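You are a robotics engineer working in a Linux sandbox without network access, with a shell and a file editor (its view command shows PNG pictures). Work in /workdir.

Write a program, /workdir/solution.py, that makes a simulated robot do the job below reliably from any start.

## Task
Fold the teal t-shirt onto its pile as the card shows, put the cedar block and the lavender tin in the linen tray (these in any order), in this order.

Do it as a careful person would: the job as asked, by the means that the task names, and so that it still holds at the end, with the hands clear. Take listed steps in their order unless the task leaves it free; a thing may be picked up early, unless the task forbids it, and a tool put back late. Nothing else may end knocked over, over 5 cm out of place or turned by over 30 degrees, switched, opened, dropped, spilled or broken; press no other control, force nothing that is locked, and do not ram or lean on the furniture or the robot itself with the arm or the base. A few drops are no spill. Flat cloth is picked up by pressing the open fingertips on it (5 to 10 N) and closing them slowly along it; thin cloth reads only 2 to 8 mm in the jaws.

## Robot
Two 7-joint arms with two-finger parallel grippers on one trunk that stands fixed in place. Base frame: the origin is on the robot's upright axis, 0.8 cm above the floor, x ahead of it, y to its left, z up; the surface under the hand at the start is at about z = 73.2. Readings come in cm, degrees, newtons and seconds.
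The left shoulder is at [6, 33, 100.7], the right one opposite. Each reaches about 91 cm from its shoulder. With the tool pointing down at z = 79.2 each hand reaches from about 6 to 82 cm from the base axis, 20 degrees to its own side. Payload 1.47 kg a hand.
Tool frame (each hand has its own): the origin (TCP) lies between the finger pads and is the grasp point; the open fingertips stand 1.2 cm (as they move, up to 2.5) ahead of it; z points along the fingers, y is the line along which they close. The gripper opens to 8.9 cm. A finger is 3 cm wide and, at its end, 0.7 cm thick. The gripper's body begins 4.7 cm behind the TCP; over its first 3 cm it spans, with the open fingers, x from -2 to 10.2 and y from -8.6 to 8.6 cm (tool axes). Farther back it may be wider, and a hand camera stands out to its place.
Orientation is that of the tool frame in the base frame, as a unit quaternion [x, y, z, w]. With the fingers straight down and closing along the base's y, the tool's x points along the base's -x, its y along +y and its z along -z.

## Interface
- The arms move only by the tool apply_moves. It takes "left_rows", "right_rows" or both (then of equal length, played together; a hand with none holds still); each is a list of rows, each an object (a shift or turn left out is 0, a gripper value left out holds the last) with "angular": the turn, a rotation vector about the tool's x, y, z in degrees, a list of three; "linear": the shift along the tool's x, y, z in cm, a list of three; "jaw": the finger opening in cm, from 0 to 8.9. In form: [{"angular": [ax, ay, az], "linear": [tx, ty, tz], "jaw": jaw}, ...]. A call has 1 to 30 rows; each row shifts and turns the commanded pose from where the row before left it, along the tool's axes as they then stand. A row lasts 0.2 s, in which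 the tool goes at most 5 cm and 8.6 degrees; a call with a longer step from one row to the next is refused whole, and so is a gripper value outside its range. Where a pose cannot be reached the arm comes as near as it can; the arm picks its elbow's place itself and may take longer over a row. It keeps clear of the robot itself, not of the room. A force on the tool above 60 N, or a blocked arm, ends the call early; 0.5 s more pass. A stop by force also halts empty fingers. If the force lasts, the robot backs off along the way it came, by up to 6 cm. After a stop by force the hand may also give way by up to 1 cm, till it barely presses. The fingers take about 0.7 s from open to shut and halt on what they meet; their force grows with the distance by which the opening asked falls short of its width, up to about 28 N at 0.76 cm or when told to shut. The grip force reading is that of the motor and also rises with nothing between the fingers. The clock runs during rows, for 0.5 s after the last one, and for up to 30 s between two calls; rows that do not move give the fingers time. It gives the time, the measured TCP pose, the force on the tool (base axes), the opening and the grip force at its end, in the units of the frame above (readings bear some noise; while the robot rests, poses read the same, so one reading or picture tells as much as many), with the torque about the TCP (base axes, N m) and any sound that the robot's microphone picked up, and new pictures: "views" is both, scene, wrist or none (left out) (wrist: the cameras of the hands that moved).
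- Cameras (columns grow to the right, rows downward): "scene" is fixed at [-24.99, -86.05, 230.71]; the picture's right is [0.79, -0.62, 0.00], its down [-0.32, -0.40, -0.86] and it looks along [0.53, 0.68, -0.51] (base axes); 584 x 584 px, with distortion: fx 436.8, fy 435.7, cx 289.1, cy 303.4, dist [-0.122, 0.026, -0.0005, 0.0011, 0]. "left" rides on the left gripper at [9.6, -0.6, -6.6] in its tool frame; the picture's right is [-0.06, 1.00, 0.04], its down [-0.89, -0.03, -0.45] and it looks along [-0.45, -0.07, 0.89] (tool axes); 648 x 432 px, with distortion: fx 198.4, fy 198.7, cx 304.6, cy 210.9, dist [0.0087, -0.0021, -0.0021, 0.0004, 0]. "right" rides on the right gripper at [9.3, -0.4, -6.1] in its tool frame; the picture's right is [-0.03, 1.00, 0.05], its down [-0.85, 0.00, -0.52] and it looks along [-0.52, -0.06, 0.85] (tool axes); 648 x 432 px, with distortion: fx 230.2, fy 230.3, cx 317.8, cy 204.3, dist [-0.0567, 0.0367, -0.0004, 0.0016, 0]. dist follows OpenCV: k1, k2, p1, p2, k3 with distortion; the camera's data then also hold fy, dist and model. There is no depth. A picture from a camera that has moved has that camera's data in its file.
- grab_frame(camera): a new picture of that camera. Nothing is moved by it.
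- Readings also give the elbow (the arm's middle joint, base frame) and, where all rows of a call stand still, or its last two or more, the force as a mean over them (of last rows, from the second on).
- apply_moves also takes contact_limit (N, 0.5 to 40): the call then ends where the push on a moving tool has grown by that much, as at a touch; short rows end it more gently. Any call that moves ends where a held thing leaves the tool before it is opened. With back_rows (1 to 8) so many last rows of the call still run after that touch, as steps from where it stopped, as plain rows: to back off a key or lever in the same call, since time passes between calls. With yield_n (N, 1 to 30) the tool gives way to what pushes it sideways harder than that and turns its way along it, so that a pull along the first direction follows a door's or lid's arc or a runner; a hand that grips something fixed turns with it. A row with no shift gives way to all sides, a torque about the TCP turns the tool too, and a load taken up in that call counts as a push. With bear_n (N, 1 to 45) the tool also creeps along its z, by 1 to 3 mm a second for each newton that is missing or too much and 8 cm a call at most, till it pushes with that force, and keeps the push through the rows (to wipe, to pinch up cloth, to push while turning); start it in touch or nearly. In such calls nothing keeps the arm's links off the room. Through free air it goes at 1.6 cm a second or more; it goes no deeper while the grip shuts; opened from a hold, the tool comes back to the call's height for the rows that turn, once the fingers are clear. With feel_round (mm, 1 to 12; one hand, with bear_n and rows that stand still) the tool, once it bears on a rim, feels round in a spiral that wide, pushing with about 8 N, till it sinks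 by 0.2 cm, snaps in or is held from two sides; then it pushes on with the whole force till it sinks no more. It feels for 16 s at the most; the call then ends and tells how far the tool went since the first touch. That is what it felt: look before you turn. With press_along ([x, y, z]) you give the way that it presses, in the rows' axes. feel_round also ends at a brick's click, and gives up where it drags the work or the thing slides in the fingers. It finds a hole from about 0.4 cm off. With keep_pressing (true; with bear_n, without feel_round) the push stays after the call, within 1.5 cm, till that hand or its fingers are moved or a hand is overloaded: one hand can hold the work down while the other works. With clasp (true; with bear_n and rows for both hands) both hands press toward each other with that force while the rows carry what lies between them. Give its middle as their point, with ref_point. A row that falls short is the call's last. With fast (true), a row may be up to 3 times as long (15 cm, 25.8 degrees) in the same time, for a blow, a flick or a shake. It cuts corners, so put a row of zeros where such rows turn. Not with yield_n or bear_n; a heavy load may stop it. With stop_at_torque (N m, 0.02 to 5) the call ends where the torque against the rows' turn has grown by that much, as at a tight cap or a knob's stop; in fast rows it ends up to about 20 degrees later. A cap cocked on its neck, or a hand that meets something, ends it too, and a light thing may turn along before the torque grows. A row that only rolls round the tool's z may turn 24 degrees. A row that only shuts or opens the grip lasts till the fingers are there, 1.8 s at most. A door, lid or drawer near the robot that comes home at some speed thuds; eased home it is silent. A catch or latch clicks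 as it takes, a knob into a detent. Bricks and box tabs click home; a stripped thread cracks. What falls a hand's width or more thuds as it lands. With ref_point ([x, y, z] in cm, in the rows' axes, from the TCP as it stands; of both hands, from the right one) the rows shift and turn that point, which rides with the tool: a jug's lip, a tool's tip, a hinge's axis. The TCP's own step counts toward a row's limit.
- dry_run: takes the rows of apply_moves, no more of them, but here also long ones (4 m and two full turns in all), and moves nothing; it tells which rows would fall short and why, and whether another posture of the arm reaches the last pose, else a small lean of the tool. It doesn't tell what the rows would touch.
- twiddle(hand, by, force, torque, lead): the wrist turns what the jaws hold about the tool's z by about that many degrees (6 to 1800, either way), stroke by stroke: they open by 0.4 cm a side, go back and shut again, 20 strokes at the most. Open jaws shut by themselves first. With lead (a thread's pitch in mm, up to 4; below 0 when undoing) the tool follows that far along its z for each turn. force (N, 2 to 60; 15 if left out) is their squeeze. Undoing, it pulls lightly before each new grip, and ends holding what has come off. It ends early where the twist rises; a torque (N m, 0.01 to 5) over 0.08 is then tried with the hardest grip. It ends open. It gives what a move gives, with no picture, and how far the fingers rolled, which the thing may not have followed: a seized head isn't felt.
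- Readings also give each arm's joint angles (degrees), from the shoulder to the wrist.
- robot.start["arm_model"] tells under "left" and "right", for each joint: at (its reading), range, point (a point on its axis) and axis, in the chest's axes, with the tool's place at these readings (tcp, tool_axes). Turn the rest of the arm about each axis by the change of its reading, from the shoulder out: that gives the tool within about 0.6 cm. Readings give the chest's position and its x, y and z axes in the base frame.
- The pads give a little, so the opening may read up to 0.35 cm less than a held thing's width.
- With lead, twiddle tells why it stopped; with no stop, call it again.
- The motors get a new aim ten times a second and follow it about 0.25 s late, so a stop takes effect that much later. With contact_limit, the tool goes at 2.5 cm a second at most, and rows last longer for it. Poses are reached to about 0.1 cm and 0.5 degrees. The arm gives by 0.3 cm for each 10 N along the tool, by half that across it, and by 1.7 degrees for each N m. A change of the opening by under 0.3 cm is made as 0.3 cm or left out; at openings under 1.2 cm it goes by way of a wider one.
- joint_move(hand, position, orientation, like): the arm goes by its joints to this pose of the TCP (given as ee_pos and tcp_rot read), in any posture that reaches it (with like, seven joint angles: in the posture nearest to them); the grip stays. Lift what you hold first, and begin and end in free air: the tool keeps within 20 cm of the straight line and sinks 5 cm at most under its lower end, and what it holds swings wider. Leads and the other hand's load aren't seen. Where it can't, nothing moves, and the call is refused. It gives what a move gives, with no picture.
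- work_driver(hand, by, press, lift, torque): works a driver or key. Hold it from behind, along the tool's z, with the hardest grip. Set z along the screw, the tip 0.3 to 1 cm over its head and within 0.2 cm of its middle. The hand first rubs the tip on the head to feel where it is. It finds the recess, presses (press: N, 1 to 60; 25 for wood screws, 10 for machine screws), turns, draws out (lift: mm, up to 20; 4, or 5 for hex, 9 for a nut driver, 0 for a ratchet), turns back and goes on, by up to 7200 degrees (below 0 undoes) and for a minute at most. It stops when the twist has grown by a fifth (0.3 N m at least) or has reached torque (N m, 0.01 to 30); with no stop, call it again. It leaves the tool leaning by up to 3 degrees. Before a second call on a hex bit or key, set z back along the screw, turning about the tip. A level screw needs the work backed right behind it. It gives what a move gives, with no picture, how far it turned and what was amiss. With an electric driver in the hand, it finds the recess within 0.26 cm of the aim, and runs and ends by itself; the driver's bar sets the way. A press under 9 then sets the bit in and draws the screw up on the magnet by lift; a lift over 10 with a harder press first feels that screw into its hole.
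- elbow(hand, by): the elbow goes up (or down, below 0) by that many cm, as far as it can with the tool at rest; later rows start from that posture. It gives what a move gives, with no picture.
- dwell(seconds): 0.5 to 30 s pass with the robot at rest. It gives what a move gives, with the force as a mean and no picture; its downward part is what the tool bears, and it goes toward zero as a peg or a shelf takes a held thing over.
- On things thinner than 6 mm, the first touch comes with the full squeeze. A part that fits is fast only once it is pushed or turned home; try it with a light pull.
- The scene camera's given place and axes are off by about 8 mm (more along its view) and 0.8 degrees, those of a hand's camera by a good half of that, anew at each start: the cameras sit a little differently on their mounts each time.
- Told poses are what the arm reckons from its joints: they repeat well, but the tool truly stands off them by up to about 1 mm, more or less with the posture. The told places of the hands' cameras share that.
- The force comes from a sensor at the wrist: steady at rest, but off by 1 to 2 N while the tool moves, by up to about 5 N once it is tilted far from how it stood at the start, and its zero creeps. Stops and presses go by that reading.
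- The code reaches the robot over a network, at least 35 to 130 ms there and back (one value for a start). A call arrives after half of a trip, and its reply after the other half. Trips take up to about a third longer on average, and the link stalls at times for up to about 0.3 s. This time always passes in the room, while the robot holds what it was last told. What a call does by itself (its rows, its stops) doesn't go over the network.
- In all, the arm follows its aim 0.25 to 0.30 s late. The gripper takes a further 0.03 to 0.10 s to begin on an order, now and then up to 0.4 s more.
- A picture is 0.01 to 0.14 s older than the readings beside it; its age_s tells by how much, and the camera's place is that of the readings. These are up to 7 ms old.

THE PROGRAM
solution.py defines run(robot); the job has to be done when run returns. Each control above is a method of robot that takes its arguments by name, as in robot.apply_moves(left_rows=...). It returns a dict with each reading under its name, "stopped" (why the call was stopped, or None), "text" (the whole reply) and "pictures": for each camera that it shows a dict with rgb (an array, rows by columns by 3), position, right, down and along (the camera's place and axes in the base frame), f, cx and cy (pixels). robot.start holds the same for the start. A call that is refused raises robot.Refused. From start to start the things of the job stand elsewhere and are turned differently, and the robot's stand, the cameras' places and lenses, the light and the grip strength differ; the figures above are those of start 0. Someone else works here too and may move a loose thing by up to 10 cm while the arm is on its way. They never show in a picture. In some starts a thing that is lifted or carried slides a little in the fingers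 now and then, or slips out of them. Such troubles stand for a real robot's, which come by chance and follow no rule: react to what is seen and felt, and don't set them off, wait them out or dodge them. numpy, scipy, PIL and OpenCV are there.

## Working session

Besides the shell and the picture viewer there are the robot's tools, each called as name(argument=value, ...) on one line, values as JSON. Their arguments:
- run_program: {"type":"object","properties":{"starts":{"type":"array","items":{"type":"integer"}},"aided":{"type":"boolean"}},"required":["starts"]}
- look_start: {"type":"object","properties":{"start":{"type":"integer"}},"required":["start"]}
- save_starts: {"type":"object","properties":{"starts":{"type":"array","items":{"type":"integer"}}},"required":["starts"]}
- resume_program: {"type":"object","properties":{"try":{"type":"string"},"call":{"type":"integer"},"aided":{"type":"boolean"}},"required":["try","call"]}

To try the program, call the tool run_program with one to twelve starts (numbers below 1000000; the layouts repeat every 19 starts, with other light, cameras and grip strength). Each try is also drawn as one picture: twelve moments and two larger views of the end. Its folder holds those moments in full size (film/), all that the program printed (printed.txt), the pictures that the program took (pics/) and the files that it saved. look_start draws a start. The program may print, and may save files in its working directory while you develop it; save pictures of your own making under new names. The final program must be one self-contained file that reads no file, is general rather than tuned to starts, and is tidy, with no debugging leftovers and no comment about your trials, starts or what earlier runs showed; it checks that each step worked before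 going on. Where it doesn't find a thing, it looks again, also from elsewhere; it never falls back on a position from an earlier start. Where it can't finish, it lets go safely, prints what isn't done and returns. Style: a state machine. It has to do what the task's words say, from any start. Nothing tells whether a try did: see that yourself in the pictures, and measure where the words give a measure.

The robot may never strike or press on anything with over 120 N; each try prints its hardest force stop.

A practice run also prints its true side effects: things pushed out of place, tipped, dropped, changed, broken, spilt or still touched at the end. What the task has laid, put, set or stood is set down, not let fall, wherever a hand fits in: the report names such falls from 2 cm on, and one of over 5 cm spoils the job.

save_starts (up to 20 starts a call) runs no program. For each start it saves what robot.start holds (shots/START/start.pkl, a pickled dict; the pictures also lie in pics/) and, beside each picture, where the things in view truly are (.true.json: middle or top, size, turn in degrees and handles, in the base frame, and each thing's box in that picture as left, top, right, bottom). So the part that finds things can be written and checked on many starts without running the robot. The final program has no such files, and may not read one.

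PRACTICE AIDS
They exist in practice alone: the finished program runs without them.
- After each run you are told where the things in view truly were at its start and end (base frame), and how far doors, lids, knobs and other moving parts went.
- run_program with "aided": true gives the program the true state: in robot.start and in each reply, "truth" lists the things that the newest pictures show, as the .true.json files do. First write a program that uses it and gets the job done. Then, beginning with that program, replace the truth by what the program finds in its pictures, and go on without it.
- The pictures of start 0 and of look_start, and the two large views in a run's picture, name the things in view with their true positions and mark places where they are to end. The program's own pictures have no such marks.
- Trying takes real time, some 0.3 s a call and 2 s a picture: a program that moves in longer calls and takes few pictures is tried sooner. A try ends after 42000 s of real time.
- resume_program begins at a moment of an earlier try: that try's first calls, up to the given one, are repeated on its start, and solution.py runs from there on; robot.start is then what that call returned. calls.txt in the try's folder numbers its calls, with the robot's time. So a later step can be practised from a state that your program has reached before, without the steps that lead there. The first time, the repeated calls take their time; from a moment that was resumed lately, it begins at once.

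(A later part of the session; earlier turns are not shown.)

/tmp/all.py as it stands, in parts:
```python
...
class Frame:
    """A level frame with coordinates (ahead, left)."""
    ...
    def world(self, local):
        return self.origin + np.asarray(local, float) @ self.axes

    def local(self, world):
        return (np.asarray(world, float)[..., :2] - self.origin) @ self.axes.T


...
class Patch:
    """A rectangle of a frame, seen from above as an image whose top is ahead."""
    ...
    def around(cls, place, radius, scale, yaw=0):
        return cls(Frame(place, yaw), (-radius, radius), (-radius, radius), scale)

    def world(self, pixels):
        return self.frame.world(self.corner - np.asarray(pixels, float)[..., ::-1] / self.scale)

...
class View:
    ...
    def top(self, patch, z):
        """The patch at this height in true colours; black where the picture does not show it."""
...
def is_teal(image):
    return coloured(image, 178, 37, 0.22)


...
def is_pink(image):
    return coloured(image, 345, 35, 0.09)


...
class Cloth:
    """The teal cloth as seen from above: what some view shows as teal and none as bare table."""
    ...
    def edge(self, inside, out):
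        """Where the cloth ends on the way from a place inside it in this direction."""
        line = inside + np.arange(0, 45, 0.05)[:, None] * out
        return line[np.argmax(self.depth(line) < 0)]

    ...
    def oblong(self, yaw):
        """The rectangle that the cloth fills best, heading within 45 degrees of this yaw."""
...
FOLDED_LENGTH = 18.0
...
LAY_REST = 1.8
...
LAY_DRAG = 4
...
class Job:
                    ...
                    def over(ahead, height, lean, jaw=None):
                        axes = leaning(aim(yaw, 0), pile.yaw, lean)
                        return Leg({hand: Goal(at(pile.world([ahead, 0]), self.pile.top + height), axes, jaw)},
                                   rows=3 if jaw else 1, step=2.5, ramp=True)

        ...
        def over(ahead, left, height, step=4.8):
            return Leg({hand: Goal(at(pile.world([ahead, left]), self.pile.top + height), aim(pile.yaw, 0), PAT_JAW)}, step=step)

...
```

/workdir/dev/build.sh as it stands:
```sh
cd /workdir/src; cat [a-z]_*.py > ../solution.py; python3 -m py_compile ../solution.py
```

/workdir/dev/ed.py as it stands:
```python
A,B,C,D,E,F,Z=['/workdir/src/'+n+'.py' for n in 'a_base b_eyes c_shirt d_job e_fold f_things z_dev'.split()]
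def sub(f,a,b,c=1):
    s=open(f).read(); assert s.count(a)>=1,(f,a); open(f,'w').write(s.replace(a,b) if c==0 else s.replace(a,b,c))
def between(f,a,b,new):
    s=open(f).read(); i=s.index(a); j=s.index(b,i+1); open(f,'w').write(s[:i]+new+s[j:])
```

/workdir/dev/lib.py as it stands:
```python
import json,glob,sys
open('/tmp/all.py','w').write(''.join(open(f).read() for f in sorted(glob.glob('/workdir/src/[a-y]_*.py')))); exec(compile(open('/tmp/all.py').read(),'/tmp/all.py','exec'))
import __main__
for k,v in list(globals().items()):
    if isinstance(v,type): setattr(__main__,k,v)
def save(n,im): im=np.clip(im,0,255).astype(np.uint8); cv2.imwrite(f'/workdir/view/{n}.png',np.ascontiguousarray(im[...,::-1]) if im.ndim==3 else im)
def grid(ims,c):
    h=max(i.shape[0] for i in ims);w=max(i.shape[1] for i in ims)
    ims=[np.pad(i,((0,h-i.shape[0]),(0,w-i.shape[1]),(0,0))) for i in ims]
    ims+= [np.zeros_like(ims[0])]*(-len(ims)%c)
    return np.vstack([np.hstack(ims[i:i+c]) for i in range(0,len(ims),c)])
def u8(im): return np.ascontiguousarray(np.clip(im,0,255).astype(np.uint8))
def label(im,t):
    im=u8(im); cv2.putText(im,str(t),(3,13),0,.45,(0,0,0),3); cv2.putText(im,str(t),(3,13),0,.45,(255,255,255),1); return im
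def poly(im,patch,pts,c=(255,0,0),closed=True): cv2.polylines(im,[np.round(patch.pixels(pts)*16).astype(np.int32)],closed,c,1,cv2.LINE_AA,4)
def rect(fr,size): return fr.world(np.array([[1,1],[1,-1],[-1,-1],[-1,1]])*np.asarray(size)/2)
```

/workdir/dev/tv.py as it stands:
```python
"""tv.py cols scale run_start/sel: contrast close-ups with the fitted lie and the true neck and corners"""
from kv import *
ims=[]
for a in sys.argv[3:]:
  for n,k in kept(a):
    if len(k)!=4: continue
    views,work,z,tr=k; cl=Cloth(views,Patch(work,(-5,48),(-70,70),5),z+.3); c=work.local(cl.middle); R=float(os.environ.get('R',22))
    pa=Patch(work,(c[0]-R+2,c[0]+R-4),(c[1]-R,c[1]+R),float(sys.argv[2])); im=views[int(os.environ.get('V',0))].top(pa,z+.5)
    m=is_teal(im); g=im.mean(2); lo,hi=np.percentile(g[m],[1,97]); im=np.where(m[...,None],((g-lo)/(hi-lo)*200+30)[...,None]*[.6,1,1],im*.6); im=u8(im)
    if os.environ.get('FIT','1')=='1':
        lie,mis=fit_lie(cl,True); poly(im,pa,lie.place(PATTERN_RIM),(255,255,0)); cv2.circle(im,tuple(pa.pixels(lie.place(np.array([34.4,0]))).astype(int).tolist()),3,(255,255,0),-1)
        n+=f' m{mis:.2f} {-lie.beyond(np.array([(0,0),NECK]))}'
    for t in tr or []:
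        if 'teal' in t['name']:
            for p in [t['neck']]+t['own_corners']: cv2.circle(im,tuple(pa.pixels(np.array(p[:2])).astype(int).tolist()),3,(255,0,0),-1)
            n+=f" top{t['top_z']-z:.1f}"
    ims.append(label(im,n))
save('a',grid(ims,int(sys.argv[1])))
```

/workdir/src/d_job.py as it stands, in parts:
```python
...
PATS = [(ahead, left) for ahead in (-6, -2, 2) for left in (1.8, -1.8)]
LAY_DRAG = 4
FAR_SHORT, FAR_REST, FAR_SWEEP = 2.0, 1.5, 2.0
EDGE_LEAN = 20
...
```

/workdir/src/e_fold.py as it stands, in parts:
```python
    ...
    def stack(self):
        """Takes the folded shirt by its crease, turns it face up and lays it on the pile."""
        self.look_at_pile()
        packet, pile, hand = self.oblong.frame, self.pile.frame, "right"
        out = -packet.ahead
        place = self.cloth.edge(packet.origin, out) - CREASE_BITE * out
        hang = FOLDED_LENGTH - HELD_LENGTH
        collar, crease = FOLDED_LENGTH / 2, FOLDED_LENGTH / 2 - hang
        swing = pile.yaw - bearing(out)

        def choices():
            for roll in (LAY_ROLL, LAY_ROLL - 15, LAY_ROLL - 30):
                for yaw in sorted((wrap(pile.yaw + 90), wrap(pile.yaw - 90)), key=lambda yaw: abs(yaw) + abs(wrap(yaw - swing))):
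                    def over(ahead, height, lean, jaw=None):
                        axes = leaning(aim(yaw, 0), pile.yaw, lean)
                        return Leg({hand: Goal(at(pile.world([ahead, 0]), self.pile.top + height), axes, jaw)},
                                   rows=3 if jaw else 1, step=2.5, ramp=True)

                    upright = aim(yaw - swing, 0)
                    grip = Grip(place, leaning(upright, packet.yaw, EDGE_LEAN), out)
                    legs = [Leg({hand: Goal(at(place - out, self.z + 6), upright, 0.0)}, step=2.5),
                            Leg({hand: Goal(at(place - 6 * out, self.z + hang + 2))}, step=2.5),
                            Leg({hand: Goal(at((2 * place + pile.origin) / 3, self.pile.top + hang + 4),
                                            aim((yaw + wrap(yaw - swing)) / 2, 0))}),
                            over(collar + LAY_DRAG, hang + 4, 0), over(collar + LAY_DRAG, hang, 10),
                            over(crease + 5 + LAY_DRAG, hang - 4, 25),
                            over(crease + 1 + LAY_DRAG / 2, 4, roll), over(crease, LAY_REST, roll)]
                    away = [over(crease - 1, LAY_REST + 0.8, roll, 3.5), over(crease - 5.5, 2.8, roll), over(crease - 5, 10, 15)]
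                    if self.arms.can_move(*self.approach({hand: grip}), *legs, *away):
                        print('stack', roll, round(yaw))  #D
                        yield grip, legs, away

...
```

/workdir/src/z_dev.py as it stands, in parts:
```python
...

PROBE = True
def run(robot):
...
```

resume_program(try="026_start43", call=90, aided=true)

```text
start 43: the program ran to its end; ended at 239 s after 34 calls; force stops 0; side effects: none; picture: runs/028_start43/film.png
truly, at the start (base frame, cm): teal baby t-shirt middle [77.7, 35.9, 77.5], its own corners (two of the hem, then the upper outer ends) [[73.3, 31.7, 74.3], [76.5, 33.6, 74.3], [86.4, 31.7, 74.7], [73.4, 44.6, 74.2]], the middle of its top edge [85.5, 41.1, 74.8], 24% lying open; cedar block middle [55.1, 47.4, 75.1], turned -71.0 degrees; linen tray top [73.3, -26.0, 74.5], turned -87.0 degrees; lavender tin middle [56.2, 34.6, 75.3], turned 36.0 degrees
truly, at the end (base frame, cm): teal baby t-shirt middle [67.2, -27.6, 79.9], its own corners (two of the hem, then the upper outer ends) [[77.1, -23.3, 78.0], [76.6, -28.2, 79.0], [69.3, -23.1, 80.1], [65.7, -33.0, 79.5]], the middle of its top edge [75.4, -30.2, 79.9], 26% lying open; cedar block middle [55.1, 47.4, 75.1], turned -71.0 degrees; linen tray top [73.3, -26.0, 74.5], turned -87.0 degrees; lavender tin middle [56.2, 34.6, 75.3], turned 36.0 degrees; folded baby t-shirt middle [65.5, -27.0, 77.5], turned -87.0 degrees; folded baby t-shirt middle [68.9, -26.1, 75.5], turned -88.0 degrees; linen tray middle [73.3, -26.0, 75.2], turned -87.0 degrees; folding card middle [96.1, -23.1, 85.8], turned -84.0 degrees
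truly, parts that move: brown carton back wall turns from 90 (shut) to 0 (open) degrees: 178 at the start, 178 to 178 on the way, 178 at the end; brown carton left wall turns from 90 (shut) to 0 (open) degrees: 2 at the start, 2 to 2 on the way, 2 at the end; brown carton back top flap turns from 90 (shut) to 0 (open) degrees: 0 at the start, 0 to 0 on the way, 0 at the end; brown carton back bottom flap turns from 90 (shut) to 0 (open) degrees: 0 at the start, 0 to 0 on the way, 0 at the end; brown carton right wall turns from 90 (shut) to 0 (open) degrees: 2 at the start, 2 to 2 on the way, 2 at the end; brown carton front bottom flap turns from 90 (shut) to 0 (open) degrees: 0 at the start, 0 to 0 on the way, 0 at the end; brown carton left bottom flap turns from 90 (shut) to 0 (open) degrees: 0 at the start, 0 to 0 on the way, 0 at the end; brown carton right top flap turns from 90 (shut) to 0 (open) degrees: -0 at the start, -0 to -0 on the way, -0 at the end
```

```bash
cd /workdir/runs; ls -d 028*; grep -h "PROBE\|NOTE\|on pile\|CRASH" -A0 028*/printed.txt | sed 's/array//g' | grep -v "^--"
```

```text
028_start43
  PROBE tip [13.1 -0.1 16.5] [ 0.2  0.1 -1. ] [ 0.8  0.8 -3. ] (([12.1,  2.3,  0.5]), ([13.1, -0.9,  1.4]), ([15. , -3.3,  3.7]))
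  PROBE tip [12.9 -0.  14.7] [ 0.2  0.1 -1. ] [ 0.8  0.8 -3. ] (([11.6,  2.4, -1.3]), ([12.8, -0.9, -0.4]), ([14.5, -3.3,  1.9]))
  PROBE tip [ 8.2  0.  12.7] [ 0.2  0.1 -1. ] [ 0.8  0.8 -3. ] (([11.2,  3. , -2.6]), ([11.1, -1.4, -1.7]), ([11. , -3.4,  0.2]))
  PROBE tip [ 3.4  0.  10.7] [ 0.2  0.1 -1. ] [ 0.8  0.8 -3. ] (([11.5,  3.2, -2.4]), ([11.4, -1.3, -1. ]), ([11. , -3.3,  0.3]))
  PROBE tip [0.2 0.  7.3] [ 0.2  0.1 -1. ] [ 0.8  0.8 -3. ] (([11.9,  3.2, -2. ]), ([11.6, -1.3, -0.2]), ([10.9, -3.4,  0.8]))
  PROBE tip [-2.7 -0.   4. ] [-0.5  0.1 -1. ] [ 0.8  0.8 -3. ] (([11.3,  3.1, -0.9]), ([10.7, -1.5,  0.4]), ([ 9.7, -3.6,  1.2]))
  PROBE tip [-4.2 -0.2  2.9] [-1.6  0.1 -1. ] [ 0.8  0.8 -3. ] (([10.3,  3.1, -0.7]), ([ 9.5, -1.7,  0.5]), ([ 8.5, -3.7,  1.3]))
  PROBE tip [-5.7  0.1  1.9] [-2.6  0.2 -1. ] [ 0.8  0.8 -3. ] (([ 9.3,  2.9, -0.4]), ([ 8.4, -1.8,  0.6]), ([ 7.1, -3.7,  1.5]))
  PROBE tip [-10.7  -0.   10. ] [-2.7  0.1 -1. ] [ 0.8  0.8 -3. ] (([ 9.1,  3.1, -0.5]), ([ 8.3, -1.8,  0.5]), ([ 7. , -3.7,  1.4]))
on pile [-9.5 -8.9] [8.7 6.9] [17.7 15.7] 0.89 yaw -6
NOTE neck 0.12 -2.3
```

```bash
cd /workdir/dev; python3 - <<'EOF'
from ed import *
between(E,"                            over(collar + LAY_DRAG, hang + 4, 0)","                    away =","""                            *[over(crease + ahead, height, min(lean, roll)) for ahead, height, lean in LAYING]]
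""")
sub(E,"collar, crease = FOLDED_LENGTH / 2, FOLDED_LENGTH / 2 - hang","crease = FOLDED_LENGTH / 2 - hang")
sub(D,"LAY_DRAG = 4\n","LAYING = (18.5, 19, 0), (17.5, 15.7, 10), (5.5, 11.5, 25), (0.9, 5, 45), (0, LAY_REST, 45)\n")
EOF
sh build.sh
```

```text
(no output)
```

resume_program(try="026_start43", call=90, aided=true)

```text
start 43: the program ran to its end; ended at 239 s after 34 calls; force stops 0; side effects: none; picture: runs/029_start43/film.png
truly, at the start (base frame, cm): teal baby t-shirt middle [77.7, 35.9, 77.5], its own corners (two of the hem, then the upper outer ends) [[73.3, 31.7, 74.3], [76.5, 33.6, 74.3], [86.4, 31.7, 74.7], [73.4, 44.6, 74.2]], the middle of its top edge [85.5, 41.1, 74.8], 24% lying open; cedar block middle [55.1, 47.4, 75.1], turned -71.0 degrees; linen tray top [73.3, -26.0, 74.5], turned -87.0 degrees; lavender tin middle [56.2, 34.6, 75.3], turned 36.0 degrees
truly, at the end (base frame, cm): teal baby t-shirt middle [67.0, -27.4, 80.1], its own corners (two of the hem, then the upper outer ends) [[77.0, -22.4, 80.1], [75.9, -27.5, 80.0], [69.3, -22.8, 80.2], [65.3, -32.8, 79.5]], the middle of its top edge [75.4, -30.2, 80.7], 26% lying open; cedar block middle [55.1, 47.4, 75.1], turned -71.0 degrees; linen tray top [73.3, -26.0, 74.5], turned -87.0 degrees; lavender tin middle [56.2, 34.6, 75.3], turned 36.0 degrees; folded baby t-shirt middle [69.1, -27.0, 77.5], turned -84.0 degrees; folded baby t-shirt middle [68.9, -26.1, 75.5], turned -88.0 degrees; linen tray middle [73.3, -26.0, 75.2], turned -87.0 degrees; folding card middle [96.1, -23.1, 85.8], turned -84.0 degrees
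truly, parts that move: brown carton left wall turns from 90 (shut) to 0 (open) degrees: 2 at the start, 2 to 2 on the way, 2 at the end; brown carton back wall turns from 90 (shut) to 0 (open) degrees: 178 at the start, 178 to 178 on the way, 178 at the end; brown carton left bottom flap turns from 90 (shut) to 0 (open) degrees: 0 at the start, 0 to 0 on the way, 0 at the end; brown carton back top flap turns from 90 (shut) to 0 (open) degrees: 0 at the start, 0 to 0 on the way, 0 at the end; brown carton back bottom flap turns from 90 (shut) to 0 (open) degrees: 0 at the start, 0 to 0 on the way, 0 at the end; brown carton right wall turns from 90 (shut) to 0 (open) degrees: 2 at the start, 2 to 2 on the way, 2 at the end; brown carton right top flap turns from 90 (shut) to 0 (open) degrees: -0 at the start, -0 to -0 on the way, -0 at the end; brown carton right bottom flap turns from 90 (shut) to 0 (open) degrees: -0 at the start, -0 to -0 on the way, -0 at the end
```

```bash
cd /workdir/runs; ls -d 029*; grep -h "PROBE\|NOTE\|on pile\|CRASH\|TRUE" -A0 029*/printed.txt | sed 's/array//g' | grep -v "^--"
```

```text
029_start43
  TRUE top 3.8
  PROBE tip [12.3 -0.1 17.2] [ 0.2  0.1 -1. ] [ 0.8  0.8 -3. ] (([11.2,  2.7,  1.4]), ([12.2, -0.7,  2.1]), ([13.5, -3.3,  4.4]))
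  PROBE tip [11.8 -0.  15.7] [ 0.2  0.1 -1. ] [ 0.8  0.8 -3. ] (([10.9,  2.9, -0. ]), ([11.5, -0.5,  0.7]), ([12.9, -3.2,  2.9]))
  PROBE tip [ 5.8  0.  13.5] [ 0.2  0.1 -1. ] [ 0.8  0.8 -3. ] (([ 9.8,  3.5, -0.7]), ([ 9.2, -0.4,  0.3]), ([ 9.4, -3.1,  1.2]))
  PROBE tip [-0.2  0.  11.6] [ 0.2  0.1 -1. ] [ 0.8  0.8 -3. ] (([9. , 3.5, 0.4]), ([ 7.5, -0.7,  1. ]), ([ 7.3, -3.5,  1.5]))
  PROBE tip [-2.5 -0.   8.3] [ 0.2  0.1 -1. ] [ 0.8  0.8 -3. ] (([8.9, 3.4, 0.6]), ([ 7.1, -0.7,  1.3]), ([ 6.7, -3.5,  1.9]))
  PROBE tip [-4.7  0.   5. ] [ 0.2  0.1 -1. ] [ 0.8  0.8 -3. ] (([8.7, 3.6, 1. ]), ([ 7. , -1. ,  1.5]), ([ 6.4, -3.7,  2.1]))
  PROBE tip [-5.3  0.   3.3] [ 0.4 -0.  -1. ] [ 0.8  0.8 -3. ] (([8.8, 3.7, 1.3]), ([ 7.2, -1. ,  1.5]), ([ 6.7, -3.8,  2.1]))
  PROBE tip [-5.7 -0.   1.9] [ 0.9 -0.2 -1. ] [ 0.8  0.8 -3. ] (([9.1, 3.8, 1.6]), ([ 7.7, -1.2,  1.5]), ([ 7.1, -3.7,  2.2]))
  PROBE tip [-10.7  -0.1   9.9] [ 0.9 -0.2 -1. ] [ 0.8  0.8 -3. ] (([9.1, 3.9, 1.6]), ([ 7.7, -1.1,  1.5]), ([ 7. , -3.7,  2.2]))
on pile [-9.7 -8.9] [9.1 7.3] [18.1 16.2] 0.88 yaw -6
  TRUE top 8.7
NOTE neck 0.13 -2.4
```

```bash
cd /workdir/dev; python3 - <<'EOF'
from ed import *
sub(D,"(5.5, 11.5, 25), (0.9, 5, 45)","(6.2, 11.5, 25), (1.6, 5, 45)")
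sub(Z,"PROBE = True","PROBE = False")
EOF
sh build.sh
```

```text
(no output)
```

resume_program(try="026_start43", call=90, aided=true)

```text
start 43: the program ran to its end; ended at 232 s after 18 calls; force stops 0; side effects: none; picture: runs/030_start43/film.png
truly, at the start (base frame, cm): teal baby t-shirt middle [77.7, 35.9, 77.5], its own corners (two of the hem, then the upper outer ends) [[73.3, 31.7, 74.3], [76.5, 33.6, 74.3], [86.4, 31.7, 74.7], [73.4, 44.6, 74.2]], the middle of its top edge [85.5, 41.1, 74.8], 24% lying open; cedar block middle [55.1, 47.4, 75.1], turned -71.0 degrees; linen tray top [73.3, -26.0, 74.5], turned -87.0 degrees; lavender tin middle [56.2, 34.6, 75.3], turned 36.0 degrees
truly, at the end (base frame, cm): teal baby t-shirt middle [67.2, -27.7, 80.1], its own corners (two of the hem, then the upper outer ends) [[77.3, -23.2, 79.8], [76.6, -28.8, 80.0], [69.4, -23.1, 80.2], [65.6, -33.0, 79.5]], the middle of its top edge [75.7, -30.1, 80.7], 26% lying open; cedar block middle [55.1, 47.4, 75.1], turned -71.0 degrees; linen tray top [73.3, -26.0, 74.5], turned -87.0 degrees; lavender tin middle [56.2, 34.6, 75.3], turned 36.0 degrees; folded baby t-shirt middle [68.4, -26.9, 77.5], turned -85.0 degrees; folded baby t-shirt middle [68.9, -26.1, 75.5], turned -88.0 degrees; linen tray middle [73.3, -26.0, 75.2], turned -87.0 degrees; folding card middle [96.1, -23.1, 85.8], turned -84.0 degrees
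truly, parts that move: brown carton left wall turns from 90 (shut) to 0 (open) degrees: 2 at the start, 2 to 2 on the way, 2 at the end; brown carton back wall turns from 90 (shut) to 0 (open) degrees: 178 at the start, 178 to 178 on the way, 178 at the end; brown carton left bottom flap turns from 90 (shut) to 0 (open) degrees: 0 at the start, 0 to 0 on the way, 0 at the end; brown carton back top flap turns from 90 (shut) to 0 (open) degrees: 0 at the start, 0 to 0 on the way, 0 at the end; brown carton back bottom flap turns from 90 (shut) to 0 (open) degrees: 0 at the start, 0 to 0 on the way, 0 at the end; brown carton right wall turns from 90 (shut) to 0 (open) degrees: 2 at the start, 2 to 2 on the way, 2 at the end; brown carton right top flap turns from 90 (shut) to 0 (open) degrees: -0 at the start, -0 to -0 on the way, -0 at the end; brown carton right bottom flap turns from 90 (shut) to 0 (open) degrees: -0 at the start, -0 to -0 on the way, -0 at the end
```

```bash
cd /workdir/runs; grep -h "PROBE\|NOTE\|on pile\|CRASH\|TRUE" -A0 030*/printed.txt | sed 's/array//g' | grep -v "^--"; cd ../dev; R=14 FIT=0 python3 tv.py 4 14 26_43/final 28_43/final 29_43/final 30_43/final
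```

```text
  TRUE top 3.8
  PROBE tip [-10.7   0.   10. ] [ 0.2  0.  -1. ] [ 0.7  0.8 -3. ] (([9.3, 3.2, 1.3]), ([ 8.3, -2.3,  1.5]), ([ 7.3, -3.6,  2.2]))
on pile [-9.5 -9.1] [9.3 6.8] [18.2 15.8] 0.89 yaw -6
  TRUE top 8.5
NOTE neck 0.13 -2.4
```

View /workdir/view/a.png

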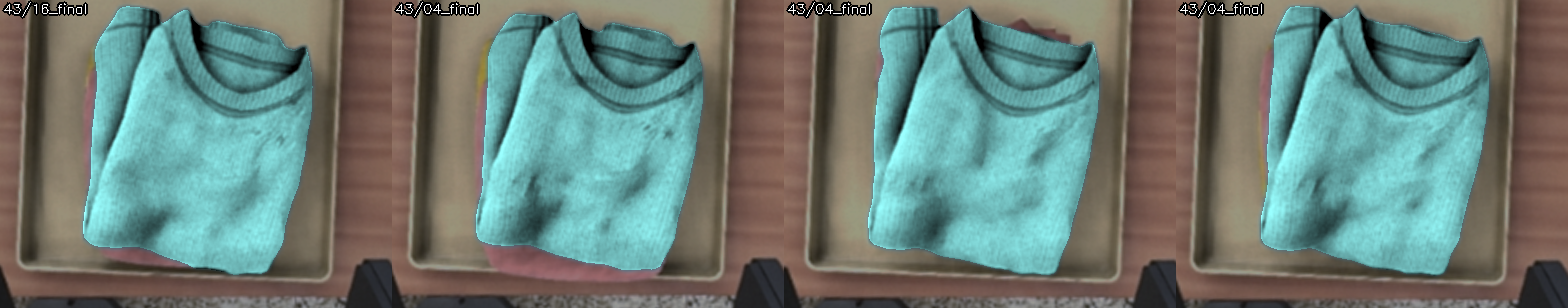

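```bash
cd /workdir/dev; cat > fc.py <<'EOF'
from kv import *
ims=[]
for d in sorted(glob.glob('/workdir/runs/02[1-8]_*')):
  fs=sorted(glob.glob(d+'/k*final.pkl')); ix=[int(os.path.basename(f)[1:4]) for f in fs]
  for f,i in zip(fs,ix):
    if any(0<j-i<=4 for j in ix): continue
    views,work,z,_=pickle.load(open(f,'rb')); c=Cloth(views,Patch(work,(-5,48),(-70,70),3),z+.3); pa=Patch.around(c.middle,13,8); c=Cloth(views,pa,z+.3)
    fr,size,filled=c.oblong(work.yaw); out=[]
    for way in 0,90,180,270:
        s=Frame(fr.origin,fr.yaw+way); prof=[s.local(c.edge(s.world([0,l]),s.ahead))[0] for l in np.arange(-6,6.1,.5)]
        out.append(s.local(c.rim)[:,0].max()-np.percentile(prof,60))
    im=views[0].top(pa,z-1.5); pk=ndimage.binary_opening(is_pink(im),iterations=2)&(c._depth>-4)
    m=is_teal(views[0].top(pa,z+.3)); im=views[0].top(pa,z+.3); g=im.mean(2); lo,hi=np.percentile(g[m],[1,97]); im=u8(np.where(m[...,None],((g-lo)/(hi-lo)*200+30)[...,None]*[.6,1,1],im*.7))
    im=label(im,f"{d.split('start')[1]} {np.array(out)}"); cv2.putText(im,f"{size} {filled:.2f} p{-c._depth[pk].min() if pk.any() else 0:.1f}",(2,203),0,.45,(255,255,0),1)
    ims.append(im)
save('a',grid(ims,8))
EOF
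python3 fc.py
```

```text
(no output)
```

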